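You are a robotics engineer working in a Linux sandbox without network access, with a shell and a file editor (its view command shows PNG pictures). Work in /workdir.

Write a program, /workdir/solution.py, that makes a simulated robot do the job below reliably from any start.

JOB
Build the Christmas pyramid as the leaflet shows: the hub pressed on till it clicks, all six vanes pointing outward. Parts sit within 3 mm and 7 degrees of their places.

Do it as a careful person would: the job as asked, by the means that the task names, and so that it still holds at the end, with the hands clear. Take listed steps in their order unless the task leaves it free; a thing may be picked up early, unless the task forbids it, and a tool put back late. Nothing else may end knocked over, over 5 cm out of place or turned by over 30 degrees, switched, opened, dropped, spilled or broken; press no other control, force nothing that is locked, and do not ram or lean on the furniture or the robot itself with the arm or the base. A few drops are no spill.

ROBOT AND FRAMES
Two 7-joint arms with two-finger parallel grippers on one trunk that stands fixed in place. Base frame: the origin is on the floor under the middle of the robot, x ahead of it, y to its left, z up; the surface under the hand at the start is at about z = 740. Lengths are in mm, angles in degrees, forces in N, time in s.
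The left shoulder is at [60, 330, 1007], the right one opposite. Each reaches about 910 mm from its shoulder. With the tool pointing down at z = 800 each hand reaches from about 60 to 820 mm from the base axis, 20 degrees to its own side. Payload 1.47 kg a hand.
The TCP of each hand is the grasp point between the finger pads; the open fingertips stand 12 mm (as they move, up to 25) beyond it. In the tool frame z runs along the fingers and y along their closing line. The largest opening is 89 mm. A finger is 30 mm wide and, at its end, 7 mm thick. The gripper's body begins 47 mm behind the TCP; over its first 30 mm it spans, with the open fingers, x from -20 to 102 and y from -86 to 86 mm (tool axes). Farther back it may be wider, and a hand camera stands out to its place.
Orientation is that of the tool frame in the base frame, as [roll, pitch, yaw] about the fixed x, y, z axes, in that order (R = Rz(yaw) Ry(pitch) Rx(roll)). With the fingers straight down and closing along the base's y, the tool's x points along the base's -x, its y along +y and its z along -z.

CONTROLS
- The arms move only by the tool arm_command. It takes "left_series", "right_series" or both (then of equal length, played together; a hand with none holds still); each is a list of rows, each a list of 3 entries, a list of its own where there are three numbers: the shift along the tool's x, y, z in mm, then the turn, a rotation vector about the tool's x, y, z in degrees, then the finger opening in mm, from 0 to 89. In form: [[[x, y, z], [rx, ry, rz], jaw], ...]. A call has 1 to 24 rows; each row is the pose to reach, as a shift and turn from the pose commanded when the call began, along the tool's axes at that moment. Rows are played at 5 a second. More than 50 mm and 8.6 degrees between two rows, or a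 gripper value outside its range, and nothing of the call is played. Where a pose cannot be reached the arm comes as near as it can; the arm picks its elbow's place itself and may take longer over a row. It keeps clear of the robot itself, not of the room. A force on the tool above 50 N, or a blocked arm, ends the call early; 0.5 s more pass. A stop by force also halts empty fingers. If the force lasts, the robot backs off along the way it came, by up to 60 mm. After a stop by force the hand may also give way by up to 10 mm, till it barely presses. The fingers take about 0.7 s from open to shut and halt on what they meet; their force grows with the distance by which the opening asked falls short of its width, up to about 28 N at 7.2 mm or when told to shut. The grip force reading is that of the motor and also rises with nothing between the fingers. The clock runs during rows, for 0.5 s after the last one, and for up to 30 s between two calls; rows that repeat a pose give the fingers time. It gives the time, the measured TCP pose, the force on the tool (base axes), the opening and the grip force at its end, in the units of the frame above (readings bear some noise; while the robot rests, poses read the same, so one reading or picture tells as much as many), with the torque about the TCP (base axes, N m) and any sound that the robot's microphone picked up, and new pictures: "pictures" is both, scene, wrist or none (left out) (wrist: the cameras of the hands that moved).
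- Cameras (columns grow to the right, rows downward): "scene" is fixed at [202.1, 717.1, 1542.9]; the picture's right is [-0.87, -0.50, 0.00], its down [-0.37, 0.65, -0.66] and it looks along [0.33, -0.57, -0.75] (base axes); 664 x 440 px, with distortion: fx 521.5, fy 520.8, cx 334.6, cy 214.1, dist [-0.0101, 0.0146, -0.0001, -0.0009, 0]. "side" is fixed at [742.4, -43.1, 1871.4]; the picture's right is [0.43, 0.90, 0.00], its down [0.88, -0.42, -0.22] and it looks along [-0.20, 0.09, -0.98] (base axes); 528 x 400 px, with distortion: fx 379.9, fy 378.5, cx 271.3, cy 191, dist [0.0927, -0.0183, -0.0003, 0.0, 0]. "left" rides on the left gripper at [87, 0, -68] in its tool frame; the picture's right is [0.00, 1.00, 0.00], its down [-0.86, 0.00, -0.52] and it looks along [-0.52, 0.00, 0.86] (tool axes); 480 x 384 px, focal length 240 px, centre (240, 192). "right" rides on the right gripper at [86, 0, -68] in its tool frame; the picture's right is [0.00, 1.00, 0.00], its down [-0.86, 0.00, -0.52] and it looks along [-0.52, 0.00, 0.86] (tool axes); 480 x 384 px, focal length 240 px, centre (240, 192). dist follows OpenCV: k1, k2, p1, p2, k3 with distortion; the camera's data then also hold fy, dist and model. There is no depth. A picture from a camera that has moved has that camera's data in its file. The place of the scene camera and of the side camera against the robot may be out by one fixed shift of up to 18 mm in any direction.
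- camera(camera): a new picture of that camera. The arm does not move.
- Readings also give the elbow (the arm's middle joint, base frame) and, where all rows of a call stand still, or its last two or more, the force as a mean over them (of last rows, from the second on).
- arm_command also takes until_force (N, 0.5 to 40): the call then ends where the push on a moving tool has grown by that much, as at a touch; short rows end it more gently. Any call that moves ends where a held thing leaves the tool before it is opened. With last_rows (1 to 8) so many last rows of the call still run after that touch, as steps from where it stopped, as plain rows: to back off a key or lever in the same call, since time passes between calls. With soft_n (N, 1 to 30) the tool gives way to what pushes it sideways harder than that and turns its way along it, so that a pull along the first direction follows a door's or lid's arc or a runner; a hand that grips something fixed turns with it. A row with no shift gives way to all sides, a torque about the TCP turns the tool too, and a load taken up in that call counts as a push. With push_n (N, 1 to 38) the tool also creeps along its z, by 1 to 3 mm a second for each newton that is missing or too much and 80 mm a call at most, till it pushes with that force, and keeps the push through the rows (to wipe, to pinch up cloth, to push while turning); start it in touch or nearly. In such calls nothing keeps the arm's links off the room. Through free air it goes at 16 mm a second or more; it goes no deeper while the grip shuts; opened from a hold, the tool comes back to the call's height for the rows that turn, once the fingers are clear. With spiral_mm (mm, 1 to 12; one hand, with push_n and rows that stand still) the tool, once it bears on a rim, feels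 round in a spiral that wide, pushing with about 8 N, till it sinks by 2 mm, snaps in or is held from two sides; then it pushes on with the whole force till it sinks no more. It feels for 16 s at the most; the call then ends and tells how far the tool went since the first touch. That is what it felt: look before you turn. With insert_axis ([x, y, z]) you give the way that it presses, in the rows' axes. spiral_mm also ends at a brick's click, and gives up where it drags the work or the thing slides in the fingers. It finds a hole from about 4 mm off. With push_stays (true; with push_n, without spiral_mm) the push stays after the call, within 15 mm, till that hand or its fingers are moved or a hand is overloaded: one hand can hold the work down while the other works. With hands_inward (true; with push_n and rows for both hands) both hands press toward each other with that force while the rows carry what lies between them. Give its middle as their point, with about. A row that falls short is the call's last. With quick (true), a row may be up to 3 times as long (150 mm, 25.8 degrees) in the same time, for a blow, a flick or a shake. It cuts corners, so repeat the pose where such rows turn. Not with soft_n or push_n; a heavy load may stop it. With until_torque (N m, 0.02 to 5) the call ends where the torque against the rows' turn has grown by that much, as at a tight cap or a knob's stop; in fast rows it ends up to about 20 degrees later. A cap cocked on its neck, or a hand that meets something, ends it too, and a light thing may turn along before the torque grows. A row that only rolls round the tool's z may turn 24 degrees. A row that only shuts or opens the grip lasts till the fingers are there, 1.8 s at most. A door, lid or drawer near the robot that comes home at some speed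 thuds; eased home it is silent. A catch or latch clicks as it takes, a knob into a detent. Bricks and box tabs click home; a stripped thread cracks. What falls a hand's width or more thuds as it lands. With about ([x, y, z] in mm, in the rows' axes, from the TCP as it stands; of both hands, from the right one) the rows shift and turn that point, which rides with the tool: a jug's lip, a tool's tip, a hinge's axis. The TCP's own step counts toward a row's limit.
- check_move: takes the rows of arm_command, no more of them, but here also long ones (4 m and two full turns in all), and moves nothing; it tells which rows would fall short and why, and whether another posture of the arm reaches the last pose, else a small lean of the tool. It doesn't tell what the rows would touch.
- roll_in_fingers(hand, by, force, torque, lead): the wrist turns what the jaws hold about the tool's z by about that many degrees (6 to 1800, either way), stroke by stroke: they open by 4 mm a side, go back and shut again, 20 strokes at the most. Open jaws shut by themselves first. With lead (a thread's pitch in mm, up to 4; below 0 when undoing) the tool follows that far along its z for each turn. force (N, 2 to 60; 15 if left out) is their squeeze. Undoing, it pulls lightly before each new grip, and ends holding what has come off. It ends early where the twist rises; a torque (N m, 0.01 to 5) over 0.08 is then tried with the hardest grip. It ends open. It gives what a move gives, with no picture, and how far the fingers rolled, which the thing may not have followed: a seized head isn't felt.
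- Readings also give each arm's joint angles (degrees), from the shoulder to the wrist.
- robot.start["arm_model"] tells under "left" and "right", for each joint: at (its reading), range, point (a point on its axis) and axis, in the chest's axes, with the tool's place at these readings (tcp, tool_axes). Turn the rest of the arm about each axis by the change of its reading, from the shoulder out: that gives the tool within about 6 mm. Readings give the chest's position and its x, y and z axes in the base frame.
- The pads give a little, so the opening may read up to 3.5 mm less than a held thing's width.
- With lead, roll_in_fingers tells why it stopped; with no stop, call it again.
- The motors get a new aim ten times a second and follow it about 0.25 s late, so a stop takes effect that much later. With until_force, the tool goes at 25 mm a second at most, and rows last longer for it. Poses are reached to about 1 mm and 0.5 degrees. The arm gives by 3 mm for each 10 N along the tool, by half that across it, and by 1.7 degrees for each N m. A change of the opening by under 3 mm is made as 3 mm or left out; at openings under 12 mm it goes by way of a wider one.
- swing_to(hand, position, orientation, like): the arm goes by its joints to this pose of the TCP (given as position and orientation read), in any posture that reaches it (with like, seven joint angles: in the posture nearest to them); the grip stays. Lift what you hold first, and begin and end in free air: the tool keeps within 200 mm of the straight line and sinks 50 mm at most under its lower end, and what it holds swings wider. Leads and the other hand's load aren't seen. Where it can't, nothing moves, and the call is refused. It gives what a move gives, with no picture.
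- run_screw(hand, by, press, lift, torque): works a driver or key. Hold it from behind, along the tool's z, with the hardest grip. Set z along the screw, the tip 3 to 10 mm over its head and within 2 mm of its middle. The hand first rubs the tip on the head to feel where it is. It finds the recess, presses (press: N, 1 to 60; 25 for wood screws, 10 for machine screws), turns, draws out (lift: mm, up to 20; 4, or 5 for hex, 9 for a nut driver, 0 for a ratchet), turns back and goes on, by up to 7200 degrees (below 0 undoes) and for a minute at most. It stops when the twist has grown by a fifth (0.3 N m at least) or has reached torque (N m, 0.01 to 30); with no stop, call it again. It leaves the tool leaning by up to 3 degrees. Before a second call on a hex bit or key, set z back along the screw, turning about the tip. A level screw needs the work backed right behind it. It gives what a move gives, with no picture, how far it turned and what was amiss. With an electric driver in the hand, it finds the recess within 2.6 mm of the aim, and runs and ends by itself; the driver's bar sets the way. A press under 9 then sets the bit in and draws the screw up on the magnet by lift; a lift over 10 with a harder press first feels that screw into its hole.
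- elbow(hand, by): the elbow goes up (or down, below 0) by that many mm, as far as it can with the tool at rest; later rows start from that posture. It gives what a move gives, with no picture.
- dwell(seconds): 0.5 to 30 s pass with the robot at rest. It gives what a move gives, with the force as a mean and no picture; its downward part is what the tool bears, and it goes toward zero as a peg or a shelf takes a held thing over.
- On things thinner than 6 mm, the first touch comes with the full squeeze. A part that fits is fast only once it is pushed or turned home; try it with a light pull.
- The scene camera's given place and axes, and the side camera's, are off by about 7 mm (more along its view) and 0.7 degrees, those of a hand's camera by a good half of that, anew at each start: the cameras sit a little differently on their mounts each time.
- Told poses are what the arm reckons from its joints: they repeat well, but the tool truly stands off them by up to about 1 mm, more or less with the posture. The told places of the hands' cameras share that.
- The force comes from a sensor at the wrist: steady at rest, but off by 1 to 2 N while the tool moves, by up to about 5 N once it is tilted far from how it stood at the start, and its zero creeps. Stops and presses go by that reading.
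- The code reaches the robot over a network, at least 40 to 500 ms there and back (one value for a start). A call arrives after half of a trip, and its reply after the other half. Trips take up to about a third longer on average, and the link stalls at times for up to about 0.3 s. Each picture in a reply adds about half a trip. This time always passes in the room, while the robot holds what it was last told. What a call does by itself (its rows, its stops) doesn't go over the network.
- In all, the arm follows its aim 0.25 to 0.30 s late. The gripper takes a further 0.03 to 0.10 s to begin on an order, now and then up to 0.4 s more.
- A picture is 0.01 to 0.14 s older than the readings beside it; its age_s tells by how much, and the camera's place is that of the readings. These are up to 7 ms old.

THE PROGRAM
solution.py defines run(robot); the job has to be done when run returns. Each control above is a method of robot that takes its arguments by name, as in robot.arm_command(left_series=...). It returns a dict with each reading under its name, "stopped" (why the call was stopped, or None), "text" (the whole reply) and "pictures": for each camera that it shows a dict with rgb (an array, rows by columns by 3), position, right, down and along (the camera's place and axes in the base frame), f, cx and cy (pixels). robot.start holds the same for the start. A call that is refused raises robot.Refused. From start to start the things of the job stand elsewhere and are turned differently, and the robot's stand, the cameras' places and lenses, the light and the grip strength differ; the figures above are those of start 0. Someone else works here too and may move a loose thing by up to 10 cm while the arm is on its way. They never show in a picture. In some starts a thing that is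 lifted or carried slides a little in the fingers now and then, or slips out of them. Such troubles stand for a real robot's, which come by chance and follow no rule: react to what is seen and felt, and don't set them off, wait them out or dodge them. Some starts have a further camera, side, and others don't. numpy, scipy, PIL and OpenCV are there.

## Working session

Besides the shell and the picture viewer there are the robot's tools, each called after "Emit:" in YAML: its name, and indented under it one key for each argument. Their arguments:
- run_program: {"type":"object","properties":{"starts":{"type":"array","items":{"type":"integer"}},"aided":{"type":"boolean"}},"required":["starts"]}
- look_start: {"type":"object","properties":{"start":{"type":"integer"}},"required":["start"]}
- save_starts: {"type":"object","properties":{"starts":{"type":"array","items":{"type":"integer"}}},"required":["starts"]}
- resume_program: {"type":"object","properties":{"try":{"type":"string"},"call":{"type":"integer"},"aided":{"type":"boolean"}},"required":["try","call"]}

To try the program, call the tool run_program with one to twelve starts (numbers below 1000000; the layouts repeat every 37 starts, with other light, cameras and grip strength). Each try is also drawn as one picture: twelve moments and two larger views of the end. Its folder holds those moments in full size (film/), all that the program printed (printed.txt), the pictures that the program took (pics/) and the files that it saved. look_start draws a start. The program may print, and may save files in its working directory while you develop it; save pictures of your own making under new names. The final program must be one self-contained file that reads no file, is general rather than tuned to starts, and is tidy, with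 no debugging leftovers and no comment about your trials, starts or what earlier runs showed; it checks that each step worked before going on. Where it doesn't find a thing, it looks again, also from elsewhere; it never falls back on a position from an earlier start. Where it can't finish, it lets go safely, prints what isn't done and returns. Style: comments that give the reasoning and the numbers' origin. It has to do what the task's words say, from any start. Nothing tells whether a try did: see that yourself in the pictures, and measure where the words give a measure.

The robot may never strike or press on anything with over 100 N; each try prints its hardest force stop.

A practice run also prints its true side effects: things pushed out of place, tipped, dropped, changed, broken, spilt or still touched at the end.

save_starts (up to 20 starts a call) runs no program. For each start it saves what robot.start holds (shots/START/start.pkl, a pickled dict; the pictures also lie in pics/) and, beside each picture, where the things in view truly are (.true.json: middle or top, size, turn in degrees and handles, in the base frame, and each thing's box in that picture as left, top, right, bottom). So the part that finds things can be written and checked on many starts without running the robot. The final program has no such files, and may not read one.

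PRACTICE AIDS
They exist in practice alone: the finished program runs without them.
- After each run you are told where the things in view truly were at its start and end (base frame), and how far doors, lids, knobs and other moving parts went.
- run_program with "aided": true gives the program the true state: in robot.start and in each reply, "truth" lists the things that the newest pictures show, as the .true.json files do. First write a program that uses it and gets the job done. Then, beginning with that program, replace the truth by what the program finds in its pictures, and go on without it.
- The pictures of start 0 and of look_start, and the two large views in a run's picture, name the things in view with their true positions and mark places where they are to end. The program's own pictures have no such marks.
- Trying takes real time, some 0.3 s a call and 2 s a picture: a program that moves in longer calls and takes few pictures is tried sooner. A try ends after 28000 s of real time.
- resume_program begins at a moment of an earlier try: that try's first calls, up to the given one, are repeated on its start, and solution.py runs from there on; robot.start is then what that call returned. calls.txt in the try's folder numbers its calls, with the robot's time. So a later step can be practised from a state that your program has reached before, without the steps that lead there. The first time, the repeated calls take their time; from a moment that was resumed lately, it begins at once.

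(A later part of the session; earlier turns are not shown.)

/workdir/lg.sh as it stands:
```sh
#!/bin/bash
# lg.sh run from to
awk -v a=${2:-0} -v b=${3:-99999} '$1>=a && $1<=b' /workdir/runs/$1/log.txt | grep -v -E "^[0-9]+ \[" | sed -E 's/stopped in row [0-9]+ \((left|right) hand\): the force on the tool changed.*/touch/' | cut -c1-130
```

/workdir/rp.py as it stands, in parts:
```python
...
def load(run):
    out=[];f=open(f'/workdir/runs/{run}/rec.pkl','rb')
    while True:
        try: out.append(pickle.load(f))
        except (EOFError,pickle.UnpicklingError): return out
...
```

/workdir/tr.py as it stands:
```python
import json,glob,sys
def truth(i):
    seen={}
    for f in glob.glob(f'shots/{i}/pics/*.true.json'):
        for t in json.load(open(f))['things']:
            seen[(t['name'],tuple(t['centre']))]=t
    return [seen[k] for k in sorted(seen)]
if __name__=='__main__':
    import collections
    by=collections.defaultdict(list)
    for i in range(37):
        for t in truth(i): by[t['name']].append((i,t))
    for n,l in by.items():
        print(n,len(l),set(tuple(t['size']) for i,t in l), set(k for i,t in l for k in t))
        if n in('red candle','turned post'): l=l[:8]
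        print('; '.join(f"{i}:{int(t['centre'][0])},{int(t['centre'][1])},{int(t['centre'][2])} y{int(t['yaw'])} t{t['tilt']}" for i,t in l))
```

Emit:
run_program:
  starts: [1,3,18,16,24,26,27,28,29,30]

```text
start 1: the program crashed; ended at 543 s after 297 calls; force stops 0; side effects: none; picture: runs/016_start1/film.png
truly, at the start (base frame, mm): pyramid base middle [716.0, -42.0, 760.0], turned -102.0 degrees; platter spindle middle [882.0, 252.0, 833.0], turned 71.0 degrees; little fir middle [606.0, 352.0, 770.0], turned 153.0 degrees; little fir middle [522.0, 164.0, 770.0], turned -160.0 degrees; little fir middle [746.0, 352.0, 770.0], turned -63.0 degrees; turned post middle [723.0, 210.0, 822.0], turned -90.0 degrees; turned post middle [723.0, 150.0, 822.0], turned -90.0 degrees; red bridge bar middle [562.0, -3.0, 748.0], turned -93.0 degrees; red candle middle [613.0, 270.0, 781.0], turned -90.0 degrees; red candle middle [613.0, 210.0, 781.0], turned -90.0 degrees; red candle middle [613.0, 150.0, 781.0], turned -90.0 degrees; red candle middle [668.0, 270.0, 781.0], turned -90.0 degrees; wooden vane middle [872.0, -44.0, 749.0], turned 83.0 degrees; wooden vane middle [758.0, -205.0, 759.0], turned -166.0 degrees; wooden vane middle [914.0, -381.0, 749.0], turned -91.0 degrees; wooden vane middle [703.0, -387.0, 768.0], turned -90.0 degrees
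truly, at the end (base frame, mm): pyramid base middle [716.0, -42.0, 760.0], turned -102.0 degrees; platter spindle middle [717.0, -42.0, 839.0], turned 77.0 degrees; little fir middle [695.0, -66.0, 801.0], turned 154.0 degrees; little fir middle [749.0, -49.0, 801.0], turned 155.0 degrees; little fir middle [707.0, -10.0, 801.0], turned -59.0 degrees; turned post middle [723.0, 210.0, 822.0], turned -90.0 degrees; turned post middle [732.0, 30.0, 824.0], turned -144.0 degrees; red bridge bar middle [562.0, -3.0, 748.0], turned -93.0 degrees; red candle middle [613.0, 270.0, 781.0], turned -90.0 degrees; red candle middle [613.0, 210.0, 781.0], turned -90.0 degrees; red candle middle [613.0, 150.0, 781.0], turned -90.0 degrees; red candle middle [668.0, 270.0, 781.0], turned -90.0 degrees; wooden vane middle [872.0, -44.0, 749.0], turned 83.0 degrees; wooden vane middle [758.0, -205.0, 759.0], turned -166.0 degrees; wooden vane middle [914.0, -381.0, 749.0], turned -91.0 degrees; wooden vane middle [703.0, -387.0, 768.0], turned -90.0 degrees
Trying again: the post is not where it was.
Traceback (most recent call last):
  File "solution.py", line 2991, in run
    _run(Recorder(robot))
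    ~~~~^^^^^^^^^^^^^^^^^
  File "solution.py", line 2946, in run
    done = builder.build()
  File "solution.py", line 2919, in build
    if self.step():
       ~~~~~~~~~^^
  File "solution.py", line 2899, in step
    self.deliver(holder)
    ~~~~~~~~~~~~^^^^^^^^
  File "solution.py", line 2842, in deliver
    self.put_in(plan.place)
    ~~~~~~~~~~~^^^^^^^^^^^^
  File "solution.py", line 2784, in put_in
    self.check_seated(part, self.both_views(work))
    ~~~~~~~~~~~~~~~~~^^^^^^^^^^^^^^^^^^^^^^^^^^^^^
  File "solution.py", line 2796, in check_seated
    self.install(part, seat)
    ~~~~~~~~~~~~^^^^^^^^^^^^
  File "solution.py", line 1533, in install
    upright_now = [part] * (part.kind in ('post', 'bar', 'hub') and part.tilt < 1.5) + self.built('spindle') * (part.kind == 'bar')
                  ~~~~~~~^~~~~~~~~~~~~~~~~~~~~~~~~~~~~~~~~~~~~~~~~~~~~~~~~~~~~~~~~~~
TypeError: can't multiply sequence by non-int of type 'numpy.bool'

start 3: the program ran to its end; ended at 522 s after 367 calls; force stops 0; side effects: none; picture: runs/016_start3/film.png
truly, at the start (base frame, mm): pyramid base middle [645.0, 13.0, 760.0], turned -111.0 degrees; platter spindle middle [787.0, 311.0, 833.0], turned 58.0 degrees; little fir middle [448.0, 414.0, 770.0], turned 149.0 degrees; little fir middle [423.0, 215.0, 751.0], turned -108.0 degrees; little fir middle [671.0, 387.0, 770.0], turned 0.0 degrees; turned post middle [623.0, 260.0, 822.0], turned -90.0 degrees; turned post middle [623.0, 200.0, 822.0], turned -90.0 degrees; red bridge bar middle [469.0, 50.0, 748.0], turned -79.0 degrees; red candle middle [513.0, 320.0, 781.0], turned -90.0 degrees; red candle middle [513.0, 260.0, 781.0], turned -90.0 degrees; red candle middle [513.0, 200.0, 781.0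], turned -90.0 degrees; red candle middle [568.0, 320.0, 781.0], turned -90.0 degrees; wooden vane middle [737.0, -144.0, 756.0], turned 173.0 degrees; wooden vane middle [460.0, -331.0, 749.0], turned 123.0 degrees; wooden vane middle [549.0, -233.0, 750.0], turned -102.0 degrees; wooden vane middle [478.0, -236.0, 749.0], turned -20.0 degrees
truly, at the end (base frame, mm): pyramid base middle [645.0, 13.0, 760.0], turned -111.0 degrees; platter spindle middle [947.0, 205.0, 825.0], turned 59.0 degrees; little fir middle [448.0, 414.0, 770.0], turned 149.0 degrees; little fir middle [423.0, 215.0, 751.0], turned -108.0 degrees; little fir middle [671.0, 387.0, 770.0], turned 0.0 degrees; turned post middle [623.0, 260.0, 822.0], turned -90.0 degrees; turned post middle [623.0, 200.0, 822.0], turned -90.0 degrees; red bridge bar middle [469.0, 50.0, 748.0], turned -79.0 degrees; red candle middle [513.0, 320.0, 781.0], turned -90.0 degrees; red candle middle [513.0, 260.0, 781.0], turned -90.0 degrees; red candle middle [513.0, 200.0, 781.0], turned -90.0 degrees; red candle middle [568.0, 320.0, 781.0], turned -90.0 degrees; wooden vane middle [737.0, -144.0, 756.0], turned 173.0 degrees; wooden vane middle [460.0, -331.0, 749.0], turned 123.0 degrees; wooden vane middle [549.0, -233.0, 750.0], turned -102.0 degrees; wooden vane middle [478.0, -236.0, 749.0], turned -20.0 degrees
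Trying again: the spindle is not where it was.
Trying again: the spindle is not to be found.
Trying again: the spindle cannot be gripped where it seems to lie.
Trying again: the spindle cannot be gripped where it seems to lie.
Trying again: the spindle cannot be gripped where it seems to lie.
Trying again: the spindle cannot be gripped where it seems to lie.
Trying again: the spindle cannot be gripped where it seems to lie.
Trying again: the spindle cannot be gripped where it seems to lie.
Trying again: the spindle cannot be gripped where it seems to lie.
Trying again: the spindle cannot be gripped where it seems to lie.
Trying again: the spindle cannot be gripped where it seems to lie.
Trying again: the spindle cannot be gripped where it seems to lie.
Trying again: the spindle cannot be gripped where it seems to lie.
Trying again: the spindle cannot be gripped where it seems to lie.
Trying again: the spindle cannot be gripped where it seems to lie.
Trying again: the spindle cannot be gripped where it seems to lie.
Trying again: the spindle cannot be gripped where it seems to lie.
Trying again: the spindle cannot be gripped where it seems to lie.
Trying again: the spindle cannot be gripped where it seems to lie.
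Trying again: the spindle cannot be gripped where it seems to lie.
Trying again: the spindle cannot be gripped where it seems to lie.
Trying again: the spindle cannot be gripped where it seems to lie.
Trying again: the spindle cannot be gripped where it seems to lie.
Not done: spindle, fir, post, bar, candle, hub, vane

start 18: the program crashed; ended at 499 s after 326 calls; force stops 0; side effects: none; picture: runs/016_start18/film.png
truly, at the start (base frame, mm): pyramid base middle [678.0, 76.0, 760.0], turned 109.0 degrees; platter spindle middle [772.0, 274.0, 833.0], turned -171.0 degrees; little fir middle [577.0, 452.0, 770.0], turned 102.0 degrees; little fir middle [445.0, 431.0, 770.0], turned -35.0 degrees; little fir middle [443.0, 175.0, 770.0], turned 146.0 degrees; turned post middle [623.0, 310.0, 822.0], turned -90.0 degrees; turned post middle [623.0, 250.0, 822.0], turned -90.0 degrees; red bridge bar middle [493.0, 2.0, 748.0], turned -69.0 degrees; red candle middle [513.0, 370.0, 781.0], turned -90.0 degrees; red candle middle [513.0, 310.0, 781.0], turned -90.0 degrees; red candle middle [513.0, 250.0, 781.0], turned -90.0 degrees; red candle middle [568.0, 370.0, 781.0], turned -90.0 degrees; wooden vane middle [612.0, -74.0, 749.0], turned -7.0 degrees; wooden vane middle [885.0, -247.0, 749.0], turned -44.0 degrees; wooden vane middle [783.0, -123.0, 749.0], turned -109.0 degrees; wooden vane middle [525.0, -291.0, 750.0], turned -83.0 degrees
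truly, at the end (base frame, mm): pyramid base middle [678.0, 76.0, 760.0], turned 109.0 degrees; platter spindle middle [678.0, 76.0, 839.0], turned -131.0 degrees; little fir middle [708.0, 87.0, 801.0], turned -142.0 degrees; little fir middle [653.0, 97.0, 801.0], turned -164.0 degrees; little fir middle [672.0, 44.0, 801.0], turned 83.0 degrees; turned post middle [623.0, 310.0, 822.0], turned -90.0 degrees; turned post middle [702.0, 6.0, 824.0], turned -93.0 degrees; red bridge bar middle [493.0, 2.0, 748.0], turned -69.0 degrees; red candle middle [513.0, 370.0, 781.0], turned -90.0 degrees; red candle middle [513.0, 310.0, 781.0], turned -90.0 degrees; red candle middle [513.0, 250.0, 781.0], turned -90.0 degrees; red candle middle [568.0, 370.0, 781.0], turned -90.0 degrees; wooden vane middle [612.0, -74.0, 749.0], turned -7.0 degrees; wooden vane middle [885.0, -247.0, 749.0], turned -44.0 degrees; wooden vane middle [472.0, -80.0, 749.0], turned -60.0 degrees; wooden vane middle [525.0, -291.0, 750.0], turned -83.0 degrees
Trying again: the fir is not in its seat.
Traceback (most recent call last):
  File "solution.py", line 2991, in run
    _run(Recorder(robot))
    ~~~~^^^^^^^^^^^^^^^^^
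  File "solution.py", line 2946, in run
    done = builder.build()
  File "solution.py", line 2919, in build
    if self.step():
       ~~~~~~~~~^^
  File "solution.py", line 2899, in step
    self.deliver(holder)
    ~~~~~~~~~~~~^^^^^^^^
  File "solution.py", line 2842, in deliver
    self.put_in(plan.place)
    ~~~~~~~~~~~^^^^^^^^^^^^
  File "solution.py", line 2784, in put_in
    self.check_seated(part, self.both_views(work))
    ~~~~~~~~~~~~~~~~~^^^^^^^^^^^^^^^^^^^^^^^^^^^^^
  File "solution.py", line 2796, in check_seated
    self.install(part, seat)
    ~~~~~~~~~~~~^^^^^^^^^^^^
  File "solution.py", line 1533, in install
    upright_now = [part] * (part.kind in ('post', 'bar', 'hub') and part.tilt < 1.5) + self.built('spindle') * (part.kind == 'bar')
                  ~~~~~~~^~~~~~~~~~~~~~~~~~~~~~~~~~~~~~~~~~~~~~~~~~~~~~~~~~~~~~~~~~~
TypeError: can't multiply sequence by non-int of type 'numpy.bool'

start 16: the program crashed; ended at 494 s after 331 calls; force stops 0; side effects: none; picture: runs/016_start16/film.png
truly, at the start (base frame, mm): pyramid base middle [648.0, -58.0, 760.0], turned -86.0 degrees; platter spindle middle [670.0, 369.0, 833.0], turned 133.0 degrees; little fir middle [520.0, 54.0, 751.0], turned -177.0 degrees; little fir middle [553.0, 394.0, 770.0], turned 114.0 degrees; little fir middle [688.0, 79.0, 770.0], turned -86.0 degrees; turned post middle [619.0, 199.0, 822.0], turned -89.0 degrees; turned post middle [621.0, 139.0, 822.0], turned -89.0 degrees; red bridge bar middle [461.0, -3.0, 748.0], turned -83.0 degrees; red candle middle [508.0, 257.0, 781.0], turned -89.0 degrees; red candle middle [509.0, 197.0, 781.0], turned -89.0 degrees; red candle middle [511.0, 137.0, 781.0], turned -89.0 degrees; red candle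 middle [563.0, 258.0, 781.0], turned -89.0 degrees; wooden vane middle [635.0, -216.0, 749.0], turned -37.0 degrees; wooden vane middle [485.0, -367.0, 749.0], turned 162.0 degrees; wooden vane middle [810.0, 39.0, 749.0], turned 89.0 degrees; wooden vane middle [581.0, -504.0, 759.0], turned 110.0 degrees
truly, at the end (base frame, mm): pyramid base middle [648.0, -58.0, 760.0], turned -86.0 degrees; platter spindle middle [649.0, -58.0, 839.0], turned 94.0 degrees; little fir middle [631.0, -31.0, 801.0], turned -78.0 degrees; little fir middle [634.0, -87.0, 801.0], turned -128.0 degrees; little fir middle [681.0, -56.0, 801.0], turned -14.0 degrees; turned post middle [619.0, 199.0, 822.0], turned -89.0 degrees; turned post middle [654.0, -132.0, 824.0], turned -142.0 degrees; red bridge bar middle [461.0, -3.0, 748.0], turned -83.0 degrees; red candle middle [508.0, 257.0, 781.0], turned -89.0 degrees; red candle middle [509.0, 197.0, 781.0], turned -89.0 degrees; red candle middle [511.0, 137.0, 781.0], turned -89.0 degrees; red candle middle [563.0, 258.0, 781.0], turned -89.0 degrees; wooden vane middle [635.0, -216.0, 749.0], turned -37.0 degrees; wooden vane middle [485.0, -367.0, 749.0], turned 162.0 degrees; wooden vane middle [824.0, 87.0, 749.0], turned 90.0 degrees; wooden vane middle [581.0, -504.0, 759.0], turned 110.0 degrees
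Traceback (most recent call last):
  File "solution.py", line 2991, in run
    _run(Recorder(robot))
    ~~~~^^^^^^^^^^^^^^^^^
  File "solution.py", line 2946, in run
    done = builder.build()
  File "solution.py", line 2919, in build
    if self.step():
       ~~~~~~~~~^^
  File "solution.py", line 2899, in step
    self.deliver(holder)
    ~~~~~~~~~~~~^^^^^^^^
  File "solution.py", line 2842, in deliver
    self.put_in(plan.place)
    ~~~~~~~~~~~^^^^^^^^^^^^
  File "solution.py", line 2784, in put_in
    self.check_seated(part, self.both_views(work))
    ~~~~~~~~~~~~~~~~~^^^^^^^^^^^^^^^^^^^^^^^^^^^^^
  File "solution.py", line 2796, in check_seated
    self.install(part, seat)
    ~~~~~~~~~~~~^^^^^^^^^^^^
  File "solution.py", line 1533, in install
    upright_now = [part] * (part.kind in ('post', 'bar', 'hub') and part.tilt < 1.5) + self.built('spindle') * (part.kind == 'bar')
                  ~~~~~~~^~~~~~~~~~~~~~~~~~~~~~~~~~~~~~~~~~~~~~~~~~~~~~~~~~~~~~~~~~~
TypeError: can't multiply sequence by non-int of type 'numpy.bool'

start 24: the program crashed; ended at 420 s after 287 calls; force stops 0; side effects: none; picture: runs/016_start24/film.png
truly, at the start (base frame, mm): pyramid base middle [608.0, 7.0, 760.0], turned -179.0 degrees; platter spindle middle [482.0, 400.0, 833.0], turned -77.0 degrees; little fir middle [455.0, 33.0, 770.0], turned 127.0 degrees; little fir middle [689.0, 217.0, 770.0], turned 72.0 degrees; little fir middle [463.0, -20.0, 770.0], turned -96.0 degrees; turned post middle [523.0, 210.0, 822.0], turned -90.0 degrees; turned post middle [523.0, 150.0, 822.0], turned -90.0 degrees; red bridge bar middle [356.0, -45.0, 748.0], turned -97.0 degrees; red candle middle [413.0, 270.0, 781.0], turned -90.0 degrees; red candle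 middle [413.0, 210.0, 781.0], turned -90.0 degrees; red candle middle [413.0, 150.0, 781.0], turned -90.0 degrees; red candle middle [468.0, 270.0, 781.0], turned -90.0 degrees; wooden vane middle [428.0, -482.0, 749.0], turned -104.0 degrees; wooden vane middle [614.0, -168.0, 749.0], turned -170.0 degrees; wooden vane middle [746.0, -421.0, 749.0], turned -166.0 degrees; wooden vane middle [408.0, -112.0, 749.0], turned 78.0 degrees
truly, at the end (base frame, mm): pyramid base middle [608.0, 7.0, 760.0], turned -179.0 degrees; platter spindle middle [608.0, 7.0, 839.0], turned 120.0 degrees; little fir middle [636.0, 23.0, 801.0], turned 168.0 degrees; little fir middle [580.0, 23.0, 801.0], turned -3.0 degrees; little fir middle [608.0, -26.0, 801.0], turned 131.0 degrees; turned post middle [523.0, 210.0, 822.0], turned -90.0 degrees; turned post middle [682.0, 8.0, 824.0], turned -150.0 degrees; red bridge bar middle [356.0, -45.0, 748.0], turned -97.0 degrees; red candle middle [413.0, 270.0, 781.0], turned -90.0 degrees; red candle middle [413.0, 210.0, 781.0], turned -90.0 degrees; red candle middle [413.0, 150.0, 781.0], turned -90.0 degrees; red candle middle [468.0, 270.0, 781.0], turned -90.0 degrees; wooden vane middle [428.0, -482.0, 749.0], turned -104.0 degrees; wooden vane middle [614.0, -168.0, 749.0], turned -170.0 degrees; wooden vane middle [746.0, -421.0, 749.0], turned -166.0 degrees; wooden vane middle [408.0, -112.0, 749.0], turned 78.0 degrees
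Traceback (most recent call last):
  File "solution.py", line 2991, in run
    _run(Recorder(robot))
    ~~~~^^^^^^^^^^^^^^^^^
  File "solution.py", line 2946, in run
    done = builder.build()
  File "solution.py", line 2919, in build
    if self.step():
       ~~~~~~~~~^^
  File "solution.py", line 2899, in step
    self.deliver(holder)
    ~~~~~~~~~~~~^^^^^^^^
  File "solution.py", line 2842, in deliver
    self.put_in(plan.place)
    ~~~~~~~~~~~^^^^^^^^^^^^
  File "solution.py", line 2784, in put_in
    self.check_seated(part, self.both_views(work))
    ~~~~~~~~~~~~~~~~~^^^^^^^^^^^^^^^^^^^^^^^^^^^^^
  File "solution.py", line 2796, in check_seated
    self.install(part, seat)
    ~~~~~~~~~~~~^^^^^^^^^^^^
  File "solution.py", line 1533, in install
    upright_now = [part] * (part.kind in ('post', 'bar', 'hub') and part.tilt < 1.5) + self.built('spindle') * (part.kind == 'bar')
                  ~~~~~~~^~~~~~~~~~~~~~~~~~~~~~~~~~~~~~~~~~~~~~~~~~~~~~~~~~~~~~~~~~~
TypeError: can't multiply sequence by non-int of type 'numpy.bool'

start 26: the program crashed; ended at 399 s after 297 calls; force stops 0; side effects: none; picture: runs/016_start26/film.png
truly, at the start (base frame, mm): pyramid base middle [673.0, 0.0, 760.0], turned 175.0 degrees; platter spindle middle [649.0, 238.0, 838.0], turned -84.0 degrees; little fir middle [373.0, 48.0, 770.0], turned 167.0 degrees; little fir middle [470.0, 50.0, 770.0], turned 6.0 degrees; little fir middle [417.0, 360.0, 751.0], turned 8.0 degrees; turned post middle [563.0, 229.0, 822.0], turned -84.0 degrees; turned post middle [570.0, 169.0, 822.0], turned -84.0 degrees; red bridge bar middle [440.0, -99.0, 748.0], turned -120.0 degrees; red candle middle [447.0, 276.0, 781.0], turned -84.0 degrees; red candle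 middle [454.0, 217.0, 781.0], turned -84.0 degrees; red candle middle [460.0, 157.0, 781.0], turned -84.0 degrees; red candle middle [502.0, 282.0, 781.0], turned -84.0 degrees; wooden vane middle [725.0, -187.0, 749.0], turned -91.0 degrees; wooden vane middle [438.0, -235.0, 749.0], turned 5.0 degrees; wooden vane middle [520.0, -38.0, 749.0], turned 84.0 degrees; wooden vane middle [774.0, -430.0, 749.0], turned -141.0 degrees
truly, at the end (base frame, mm): pyramid base middle [650.0, -20.0, 760.0], turned 177.0 degrees; platter spindle middle [650.0, -20.0, 839.0], turned 175.0 degrees; little fir middle [653.0, 12.0, 801.0], turned -174.0 degrees; little fir middle [677.0, -39.0, 801.0], turned -106.0 degrees; little fir middle [620.0, -34.0, 801.0], turned -121.0 degrees; turned post middle [563.0, 229.0, 822.0], turned -84.0 degrees; turned post middle [724.0, -23.0, 824.0], turned -103.0 degrees; red bridge bar middle [440.0, -99.0, 748.0], turned -120.0 degrees; red candle middle [447.0, 276.0, 781.0], turned -84.0 degrees; red candle middle [454.0, 217.0, 781.0], turned -84.0 degrees; red candle middle [460.0, 157.0, 781.0], turned -84.0 degrees; wooden vane middle [725.0, -187.0, 749.0], turned -91.0 degrees; wooden vane middle [438.0, -235.0, 749.0], turned 5.0 degrees; wooden vane middle [520.0, -38.0, 749.0], turned 84.0 degrees; wooden vane middle [774.0, -430.0, 749.0], turned -141.0 degrees; wooden vane middle [618.0, -387.0, 768.0], turned -90.0 degrees
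Trying again: something is no longer where it was.
Traceback (most recent call last):
  File "solution.py", line 2991, in run
    _run(Recorder(robot))
    ~~~~^^^^^^^^^^^^^^^^^
  File "solution.py", line 2946, in run
    done = builder.build()
  File "solution.py", line 2919, in build
    if self.step():
       ~~~~~~~~~^^
  File "solution.py", line 2899, in step
    self.deliver(holder)
    ~~~~~~~~~~~~^^^^^^^^
  File "solution.py", line 2842, in deliver
    self.put_in(plan.place)
    ~~~~~~~~~~~^^^^^^^^^^^^
  File "solution.py", line 2784, in put_in
    self.check_seated(part, self.both_views(work))
    ~~~~~~~~~~~~~~~~~^^^^^^^^^^^^^^^^^^^^^^^^^^^^^
  File "solution.py", line 2796, in check_seated
    self.install(part, seat)
    ~~~~~~~~~~~~^^^^^^^^^^^^
  File "solution.py", line 1533, in install
    upright_now = [part] * (part.kind in ('post', 'bar', 'hub') and part.tilt < 1.5) + self.built('spindle') * (part.kind == 'bar')
                  ~~~~~~~^~~~~~~~~~~~~~~~~~~~~~~~~~~~~~~~~~~~~~~~~~~~~~~~~~~~~~~~~~~
TypeError: can't multiply sequence by non-int of type 'numpy.bool'

start 27: the program crashed; ended at 468 s after 289 calls; force stops 0; side effects: none; picture: runs/016_start27/film.png
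truly, at the start (base frame, mm): pyramid base middle [497.0, -35.0, 760.0], turned -91.0 degrees; platter spindle middle [536.0, 306.0, 833.0], turned -123.0 degrees; little fir middle [356.0, 350.0, 770.0], turned -58.0 degrees; little fir middle [332.0, 74.0, 770.0], turned 31.0 degrees; little fir middle [633.0, -72.0, 770.0], turned -26.0 degrees; turned post middle [473.0, 210.0, 822.0], turned -90.0 degrees; turned post middle [473.0, 150.0, 822.0], turned -90.0 degrees; red bridge bar middle [329.0, -75.0, 748.0], turned -87.0 degrees; red candle middle [363.0, 270.0, 781.0], turned -90.0 degrees; red candle middle [363.0, 210.0, 781.0], turned -90.0 degrees; red candle middle [363.0, 150.0, 781.0], turned -90.0 degrees; red candle middle [418.0, 270.0, 781.0], turned -90.0 degrees; wooden vane middle [424.0, -200.0, 760.0], turned -148.0 degrees; wooden vane middle [518.0, -257.0, 768.0], turned -90.0 degrees; wooden vane middle [629.0, -453.0, 749.0], turned -110.0 degrees; wooden vane middle [396.0, -407.0, 749.0], turned 63.0 degrees
truly, at the end (base frame, mm): pyramid base middle [497.0, -35.0, 760.0], turned -91.0 degrees; platter spindle middle [497.0, -35.0, 839.0], turned -153.0 degrees; little fir middle [479.0, -63.0, 801.0], turned 162.0 degrees; little fir middle [530.0, -37.0, 801.0], turned -30.0 degrees; little fir middle [482.0, -6.0, 801.0], turned -23.0 degrees; turned post middle [473.0, 210.0, 822.0], turned -90.0 degrees; turned post middle [499.0, 39.0, 824.0], turned -109.0 degrees; red bridge bar middle [329.0, -75.0, 748.0], turned -87.0 degrees; red candle middle [363.0, 270.0, 781.0], turned -90.0 degrees; red candle middle [363.0, 210.0, 781.0], turned -90.0 degrees; red candle middle [363.0, 150.0, 781.0], turned -90.0 degrees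; red candle middle [418.0, 270.0, 781.0], turned -90.0 degrees; wooden vane middle [424.0, -200.0, 760.0], turned -148.0 degrees; wooden vane middle [518.0, -257.0, 768.0], turned -90.0 degrees; wooden vane middle [629.0, -453.0, 749.0], turned -110.0 degrees; wooden vane middle [396.0, -407.0, 749.0], turned 63.0 degrees
Traceback (most recent call last):
  File "solution.py", line 2991, in run
    _run(Recorder(robot))
    ~~~~^^^^^^^^^^^^^^^^^
  File "solution.py", line 2946, in run
    done = builder.build()
  File "solution.py", line 2919, in build
    if self.step():
       ~~~~~~~~~^^
  File "solution.py", line 2899, in step
    self.deliver(holder)
    ~~~~~~~~~~~~^^^^^^^^
  File "solution.py", line 2842, in deliver
    self.put_in(plan.place)
    ~~~~~~~~~~~^^^^^^^^^^^^
  File "solution.py", line 2784, in put_in
    self.check_seated(part, self.both_views(work))
    ~~~~~~~~~~~~~~~~~^^^^^^^^^^^^^^^^^^^^^^^^^^^^^
  File "solution.py", line 2796, in check_seated
    self.install(part, seat)
    ~~~~~~~~~~~~^^^^^^^^^^^^
  File "solution.py", line 1533, in install
    upright_now = [part] * (part.kind in ('post', 'bar', 'hub') and part.tilt < 1.5) + self.built('spindle') * (part.kind == 'bar')
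                  ~~~~~~~^~~~~~~~~~~~~~~~~~~~~~~~~~~~~~~~~~~~~~~~~~~~~~~~~~~~~~~~~~~
TypeError: can't multiply sequence by non-int of type 'numpy.bool'

start 28: the program crashed; ended at 505 s after 313 calls; force stops 0; side effects: none; picture: runs/016_start28/film.png
truly, at the start (base frame, mm): pyramid base middle [693.0, -92.0, 760.0], turned -2.0 degrees; platter spindle middle [735.0, 365.0, 833.0], turned 135.0 degrees; little fir middle [828.0, -16.0, 770.0], turned -24.0 degrees; little fir middle [642.0, 35.0, 770.0], turned 109.0 degrees; little fir middle [585.0, 87.0, 770.0], turned -58.0 degrees; turned post middle [669.0, 254.0, 822.0], turned -101.0 degrees; turned post middle [657.0, 195.0, 822.0], turned -101.0 degrees; red bridge bar middle [520.0, -69.0, 748.0], turned -92.0 degrees; red candle middle [573.0, 334.0, 781.0], turned -101.0 degrees; red candle middle [561.0, 275.0, 781.0], turned -101.0 degrees; red candle middle [549.0, 217.0, 781.0], turned -101.0 degrees; red candle middle [626.0, 324.0, 781.0], turned -101.0 degrees; wooden vane middle [494.0, -288.0, 749.0], turned 163.0 degrees; wooden vane middle [880.0, -299.0, 749.0], turned 106.0 degrees; wooden vane middle [827.0, -149.0, 749.0], turned 77.0 degrees; wooden vane middle [644.0, -404.0, 768.0], turned -87.0 degrees
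truly, at the end (base frame, mm): pyramid base middle [693.0, -92.0, 760.0], turned -2.0 degrees; platter spindle middle [693.0, -92.0, 839.0], turned 119.0 degrees; little fir middle [664.0, -75.0, 801.0], turned -23.0 degrees; little fir middle [721.0, -76.0, 801.0], turned 47.0 degrees; little fir middle [692.0, -124.0, 801.0], turned -101.0 degrees; turned post middle [669.0, 254.0, 822.0], turned -101.0 degrees; turned post middle [767.0, -94.0, 824.0], turned -180.0 degrees; red bridge bar middle [520.0, -69.0, 748.0], turned -92.0 degrees; red candle middle [573.0, 334.0, 781.0], turned -101.0 degrees; red candle middle [561.0, 275.0, 781.0], turned -101.0 degrees; red candle middle [549.0, 217.0, 781.0], turned -101.0 degrees; red candle middle [626.0, 324.0, 781.0], turned -101.0 degrees; wooden vane middle [494.0, -288.0, 749.0], turned 163.0 degrees; wooden vane middle [880.0, -299.0, 749.0], turned 106.0 degrees; wooden vane middle [517.0, 126.0, 749.0], turned -2.0 degrees; wooden vane middle [644.0, -404.0, 768.0], turned -87.0 degrees
Traceback (most recent call last):
  File "solution.py", line 2991, in run
    _run(Recorder(robot))
    ~~~~^^^^^^^^^^^^^^^^^
  File "solution.py", line 2946, in run
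    done = builder.build()
  File "solution.py", line 2919, in build
    if self.step():
       ~~~~~~~~~^^
  File "solution.py", line 2899, in step
    self.deliver(holder)
    ~~~~~~~~~~~~^^^^^^^^
  File "solution.py", line 2842, in deliver
    self.put_in(plan.place)
    ~~~~~~~~~~~^^^^^^^^^^^^
  File "solution.py", line 2784, in put_in
    self.check_seated(part, self.both_views(work))
    ~~~~~~~~~~~~~~~~~^^^^^^^^^^^^^^^^^^^^^^^^^^^^^
  File "solution.py", line 2796, in check_seated
    self.install(part, seat)
    ~~~~~~~~~~~~^^^^^^^^^^^^
  File "solution.py", line 1533, in install
    upright_now = [part] * (part.kind in ('post', 'bar', 'hub') and part.tilt < 1.5) + self.built('spindle') * (part.kind == 'bar')
                  ~~~~~~~^~~~~~~~~~~~~~~~~~~~~~~~~~~~~~~~~~~~~~~~~~~~~~~~~~~~~~~~~~~
TypeError: can't multiply sequence by non-int of type 'numpy.bool'

start 29: the program crashed; ended at 417 s after 287 calls; force stops 0; side effects: none; picture: runs/016_start29/film.png
truly, at the start (base frame, mm): pyramid base middle [584.0, 59.0, 760.0], turned 178.0 degrees; platter spindle middle [657.0, 344.0, 833.0], turned 99.0 degrees; little fir middle [330.0, 200.0, 770.0], turned -122.0 degrees; little fir middle [729.0, 85.0, 770.0], turned -124.0 degrees; little fir middle [475.0, 406.0, 751.0], turned -33.0 degrees; turned post middle [514.0, 270.0, 822.0], turned -91.0 degrees; turned post middle [512.0, 210.0, 822.0], turned -91.0 degrees; red bridge bar middle [390.0, 69.0, 748.0], turned 67.0 degrees; red candle middle [405.0, 332.0, 781.0], turned -91.0 degrees; red candle middle [404.0, 272.0, 781.0], turned -91.0 degrees; red candle middle [402.0, 213.0, 781.0], turned -91.0 degrees; red candle middle [460.0, 331.0, 781.0], turned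 -91.0 degrees; wooden vane middle [666.0, -143.0, 749.0], turned -32.0 degrees; wooden vane middle [799.0, -249.0, 749.0], turned 46.0 degrees; wooden vane middle [405.0, -367.0, 749.0], turned -140.0 degrees; wooden vane middle [370.0, -197.0, 749.0], turned -126.0 degrees
truly, at the end (base frame, mm): pyramid base middle [584.0, 59.0, 760.0], turned 178.0 degrees; platter spindle middle [584.0, 59.0, 839.0], turned 118.0 degrees; little fir middle [583.0, 26.0, 801.0], turned 175.0 degrees; little fir middle [613.0, 74.0, 801.0], turned -163.0 degrees; little fir middle [556.0, 76.0, 801.0], turned 3.0 degrees; turned post middle [514.0, 270.0, 822.0], turned -91.0 degrees; turned post middle [658.0, 57.0, 824.0], turned -131.0 degrees; red bridge bar middle [390.0, 69.0, 748.0], turned 67.0 degrees; red candle middle [405.0, 332.0, 781.0], turned -91.0 degrees; red candle middle [404.0, 272.0, 781.0], turned -91.0 degrees; red candle middle [402.0, 213.0, 781.0], turned -91.0 degrees; red candle middle [460.0, 331.0, 781.0], turned -91.0 degrees; wooden vane middle [666.0, -143.0, 749.0], turned -32.0 degrees; wooden vane middle [799.0, -249.0, 749.0], turned 46.0 degrees; wooden vane middle [405.0, -367.0, 749.0], turned -140.0 degrees; wooden vane middle [370.0, -197.0, 749.0], turned -126.0 degrees
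Traceback (most recent call last):
  File "solution.py", line 2991, in run
    _run(Recorder(robot))
    ~~~~^^^^^^^^^^^^^^^^^
  File "solution.py", line 2946, in run
    done = builder.build()
  File "solution.py", line 2919, in build
    if self.step():
       ~~~~~~~~~^^
  File "solution.py", line 2899, in step
    self.deliver(holder)
    ~~~~~~~~~~~~^^^^^^^^
  File "solution.py", line 2842, in deliver
    self.put_in(plan.place)
    ~~~~~~~~~~~^^^^^^^^^^^^
  File "solution.py", line 2784, in put_in
    self.check_seated(part, self.both_views(work))
    ~~~~~~~~~~~~~~~~~^^^^^^^^^^^^^^^^^^^^^^^^^^^^^
  File "solution.py", line 2796, in check_seated
    self.install(part, seat)
    ~~~~~~~~~~~~^^^^^^^^^^^^
  File "solution.py", line 1533, in install
    upright_now = [part] * (part.kind in ('post', 'bar', 'hub') and part.tilt < 1.5) + self.built('spindle') * (part.kind == 'bar')
                  ~~~~~~~^~~~~~~~~~~~~~~~~~~~~~~~~~~~~~~~~~~~~~~~~~~~~~~~~~~~~~~~~~~
TypeError: can't multiply sequence by non-int of type 'numpy.bool'

start 30: the program ran to its end; ended at 811 s after 560 calls; force stops 0; side effects: none; picture: runs/016_start30/film.png
truly, at the start (base frame, mm): pyramid base middle [641.0, 0.0, 760.0], turned -61.0 degrees; platter spindle middle [739.0, 428.0, 825.0], turned 49.0 degrees; little fir middle [405.0, 292.0, 770.0], turned -31.0 degrees; little fir middle [552.0, 417.0, 770.0], turned 177.0 degrees; little fir middle [433.0, 94.0, 770.0], turned 141.0 degrees; turned post middle [598.0, 262.0, 822.0], turned -83.0 degrees; turned post middle [605.0, 202.0, 822.0], turned -83.0 degrees; red bridge bar middle [434.0, -27.0, 748.0], turned -115.0 degrees; red candle middle [481.0, 308.0, 781.0], turned -83.0 degrees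; red candle middle [489.0, 248.0, 781.0], turned -83.0 degrees; red candle middle [496.0, 189.0, 781.0], turned -83.0 degrees; red candle middle [536.0, 315.0, 781.0], turned -83.0 degrees; wooden vane middle [447.0, -362.0, 749.0], turned -155.0 degrees; wooden vane middle [745.0, -186.0, 749.0], turned 96.0 degrees; wooden vane middle [810.0, -289.0, 749.0], turned 124.0 degrees; wooden vane middle [657.0, -438.0, 750.0], turned -13.0 degrees
truly, at the end (base frame, mm): pyramid base middle [641.0, 0.0, 760.0], turned -61.0 degrees; platter spindle middle [643.0, -3.0, 839.0], turned -1.0 degrees; little fir middle [641.0, -34.0, 800.0], turned -57.0 degrees; little fir middle [628.0, 157.0, 751.0], turned 91.0 degrees; little fir middle [671.0, 14.0, 801.0], turned -51.0 degrees; turned post middle [598.0, 262.0, 822.0], turned -83.0 degrees; turned post middle [605.0, 202.0, 822.0], turned -83.0 degrees; red bridge bar middle [434.0, -27.0, 748.0], turned -115.0 degrees; red candle middle [481.0, 308.0, 781.0], turned -83.0 degrees; red candle middle [489.0, 248.0, 781.0], turned -83.0 degrees; red candle middle [496.0, 189.0, 781.0], turned -83.0 degrees; red candle middle [536.0, 315.0, 781.0], turned -83.0 degrees; wooden vane middle [447.0, -362.0, 749.0], turned -155.0 degrees; wooden vane middle [745.0, -186.0, 749.0], turned 96.0 degrees; wooden vane middle [810.0, -289.0, 749.0], turned 124.0 degrees; wooden vane middle [657.0, -438.0, 750.0], turned -13.0 degrees
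Trying again: the spindle cannot be gripped where it seems to lie.
Trying again: the left arm was stopped on its way: stopped (left hand): the held thing left the tool; the commanded pose is now the measured one.
Trying again: the fir cannot be gripped where it seems to lie.
Trying again: the fir cannot be gripped where it seems to lie.
Trying again: the fir cannot be gripped where it seems to lie.
Trying again: the fir cannot be gripped where it seems to lie.
Trying again: the fir cannot be gripped where it seems to lie.
Trying again: the fir cannot be gripped where it seems to lie.
Trying again: the fir cannot be gripped where it seems to lie.
Trying again: the fir cannot be gripped where it seems to lie.
Trying again: the fir cannot be gripped where it seems to lie.
Trying again: the fir cannot be gripped where it seems to lie.
Trying again: the fir cannot be gripped where it seems to lie.
Trying again: the fir cannot be gripped where it seems to lie.
Trying again: the fir cannot be gripped where it seems to lie.
Trying again: the fir cannot be gripped where it seems to lie.
Trying again: the fir cannot be gripped where it seems to lie.
Trying again: the fir cannot be gripped where it seems to lie.
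Trying again: the fir cannot be gripped where it seems to lie.
Trying again: the fir cannot be gripped where it seems to lie.
Trying again: the fir cannot be gripped where it seems to lie.
Trying again: the fir cannot be gripped where it seems to lie.
Trying again: the fir cannot be gripped where it seems to lie.
Trying again: the fir cannot be gripped where it seems to lie.
Not done: fir, post, bar, candle, hub, vane
```

```bash
cd /workdir && ./lg.sh 016_start3 0 110 | cut -c1-130; echo ------; ./lg.sh 016_start30 0 290 | grep -E "MISHAP|search|found|t=|deliver|lay_down|rescue|!" | cut -c1-130
```

```text
37 spindle t=51 cpu 23 1.1 lw16l-30t30(0.1,0.3)-lw16l-30t30(0.1,0.7) [787. 310. 834.] tilt 0
42 confirm spindle merit 0.11 moved 7.1
42 MISHAP the spindle is not where it was
42 search ['spindle'] [787.03 310.28 834.1 ]
55 refind base 0.85 1613 [1.1 0.1]
82 refind base 0.95 4788 [1.1 0.1]
95 refind base 0.90 4094 [0.2 0. ]
95 found; missing ['spindle']
95 MISHAP the spindle is not to be found
95 search ['spindle'] None
------
37 search ['spindle'] None
65 found; missing []
65 spindle t=108 cpu 30 no plan
65 MISHAP the spindle cannot be gripped where it seems to lie
65 search ['spindle'] [846.46 607.31 761.86]
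78 found; missing []
78 spindle t=133 cpu 34 1.8 lw16l-60t39(0.0,0.5)-lw16l-60t60(0.0,1.3) [823. 584. 828.] tilt 25
94 deliver 1.6 lw16l-60t39(0.0,0.0)-lw16l-60t60(0.0,1.6)
129 fir t=206 cpu 45 2.9 lw21l-15t15(1.0,0.2)-lw21l-15t15(1.0,1.6) [553. 417. 771.] tilt 0
147 deliver 1.3 lw21l-15t15(0.0,0.0)-lw21l-15t14(0.0,1.3)
152 ! l stopped (left hand): the held thing left the tool; the commanded pose is now the measured
152 MISHAP the left arm was stopped on its way: stopped (left hand): the held thing left the tool; the commanded pose is now the m
152 search ['fir'] [698.06 114.08 915.7 ]
167 found; missing []
167 fir t=265 cpu 56 2.9 lw21l15t15(1.0,0.2)-lw21l15t15(1.0,1.7) [433. 94. 770.] tilt 0
183 deliver 1.4 lw21l15t15(0.0,0.0)-lw21l15t14(0.0,1.4)
218 fir t=336 cpu 64 2.3 rw21l15t15(1.0,0.2)-rw21l15t13(1.0,1.1) [405. 293. 770.] tilt 0
238 deliver 0.8 rw21l15t15(0.0,0.0)-rw21l15t12(0.0,0.8)
276 fir t=414 cpu 72 no plan
276 MISHAP the fir cannot be gripped where it seems to lie
278 search ['fir'] [627.9 156.82 751.79]
```

View /workdir/runs/016_start3/film.png

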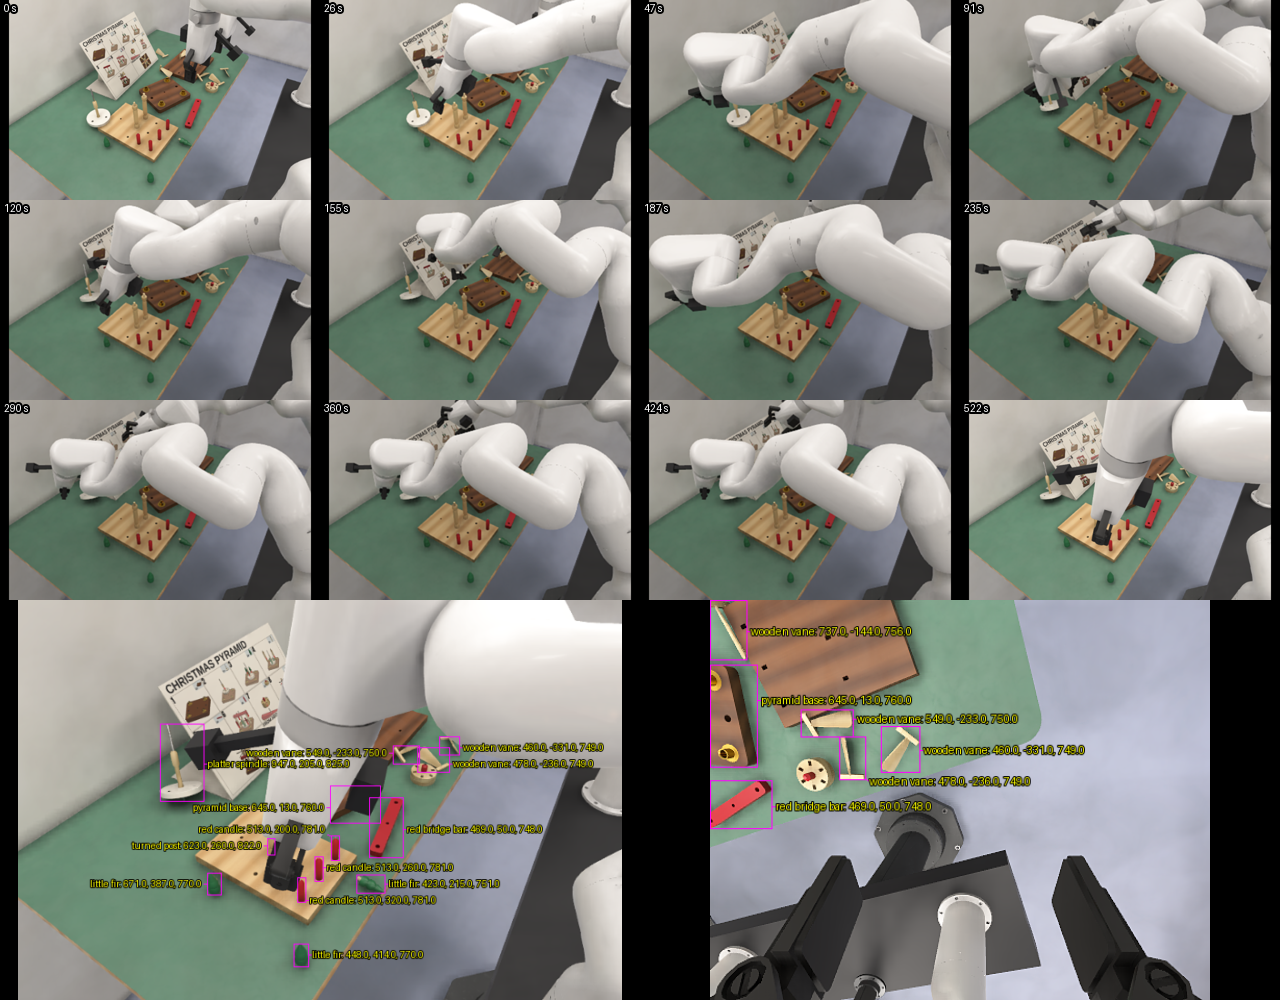

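```bash
cd /workdir && cat raw.py && python - <<'EOF'
from rp import *
rec=load('016_start3')
print([ (n,k['camera'][0],round(r.get('t',0)) if isinstance(r,dict) else 0) for n,(name,k,r,_) in enumerate(rec[:130]) if name=='camera'])
for n in range(36,56):
    name,k,r,_=rec[n]
    if name!='camera' and not isinstance(r,str): print(n,name,round(r['t']),np.round(r['left_position']),np.round(r['left_force'],1),r.get('heard'))
EOF
./lg.sh 016_start3 95 150 | cut -c1-130
```

```text
"""raw.py run n n n ... : the raw pictures taken just before those calls"""
import sys
from rp import *
def raws(run,ns):
    rec=load(run);ims=[];L=[]
    for n in ns:
        out=[]
        while rec[n][0] not in('camera',): n-=1
        while rec[n][0] in('camera','dwell'): out=[n]*(rec[n][0]=='camera')+out;n-=1
        for c in out: ims.append(unpack(rec[c][2])['pictures'][rec[c][1]['camera']]['rgb'][...,::-1].copy());L.append(f'{run[4:]} {c}')
    return ims,L
if __name__=='__main__':
    ims=[];L=[];run=None
    for a in sys.argv[1:]:
        if 'start' in a: run=a
        else: i,l=raws(run,[int(a)]);ims+=i;L+=l
    sheet(ims,labels=L,width=1940)
[(2, 'l', 0), (3, 'r', 0), (5, 'l', 0), (6, 'r', 0), (8, 'l', 0), (9, 'r', 0), (13, 'l', 0), (16, 'l', 0), (19, 'l', 0), (23, 'l', 0), (27, 'r', 0), (30, 'r', 0), (33, 'r', 0), (37, 'r', 0), (42, 'l', 0), (46, 'l', 0), (49, 'r', 0), (52, 'l', 0), (55, 'r', 0), (59, 'l', 0), (62, 'l', 0), (65, 'l', 0), (69, 'l', 0), (72, 'r', 0), (75, 'r', 0), (78, 'r', 0), (82, 'r', 0), (85, 'l', 0), (88, 'l', 0), (91, 'r', 0), (95, 'r', 0), (99, 'l', 0), (103, 'l', 0), (106, 'l', 0), (109, 'l', 0), (113, 'r', 0), (116, 'r', 0), (119, 'r', 0), (123, 'r', 0), (126, 'l', 0), (129, 'l', 0)]
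36 dwell 51 [ 670.  415. 1014.] [-0.3 -0.1  0.1] None
38 arm_command 74 [ 669.  415. 1014.] [-0.4 -0.1  0.1] None
39 swing_to 78 [712. 382. 988.] [ 0.   0.1 -0.1] None
40 swing_to 80 [747. 343. 953.] [-0.4  0.1  0. ] None
41 dwell 82 [747. 343. 953.] [0.  0.1 0. ] None
43 arm_command 84 [747. 343. 953.] [-0.1  0.1  0. ] None
44 swing_to 86 [692. 364. 975.] [-0.1  0.1 -0.1] None
45 dwell 87 [692. 364. 975.] [-0.1  0.  -0.2] None
47 swing_to 91 [692. 364. 975.] [ 0.  -0.2  0. ] None
48 dwell 92 [692. 364. 975.] [-0.1 -0.2  0. ] None
50 swing_to 95 [732. 404. 974.] [-0.1  0.   0. ] None
51 dwell 96 [732. 404. 974.] [-0.2  0.   0. ] None
53 swing_to 98 [732. 404. 974.] [-0.1  0.   0. ] None
54 dwell 99 [732. 404. 974.] [-0.1  0.   0.1] None
95 refind base 0.90 4094 [0.2 0. ]
95 found; missing ['spindle']
95 MISHAP the spindle is not to be found
95 search ['spindle'] None
123 refind base 0.94 4342 [0.6 0.1]
123 found; missing []
123 spindle t=203 cpu 40 no plan
123 MISHAP the spindle cannot be gripped where it seems to lie
123 search ['spindle'] [946.62 204.15 827.21]
136 refind base 0.91 1307 [0.6 0.1]
136 found; missing []
136 spindle t=224 cpu 43 no plan
136 MISHAP the spindle cannot be gripped where it seems to lie
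136 search ['spindle'] [947.21 204.62 825.64]
148 refind base 0.93 904 [0.9 0.1]
148 found; missing []
148 spindle t=239 cpu 47 no plan
148 MISHAP the spindle cannot be gripped where it seems to lie
148 search ['spindle'] [947.26 204.64 826.07]
```

```bash
cd /workdir && python raw.py 016_start3 16 42 46 52 59 62 106 126; ls runs/016_start3/film runs/016_start3 | head -30
```

```text
runs/016_start3:
calls.txt
film
film.png
log.txt
pics
printed.txt
rec.pkl
solution.py
states.pkl

runs/016_start3/film:
00_0s.png
01_26s.png
02_47s.png
03_91s.png
04_120s.png
05_155s.png
06_187s.png
07_235s.png
08_290s.png
09_360s.png
10_424s.png
11_522s.png
```

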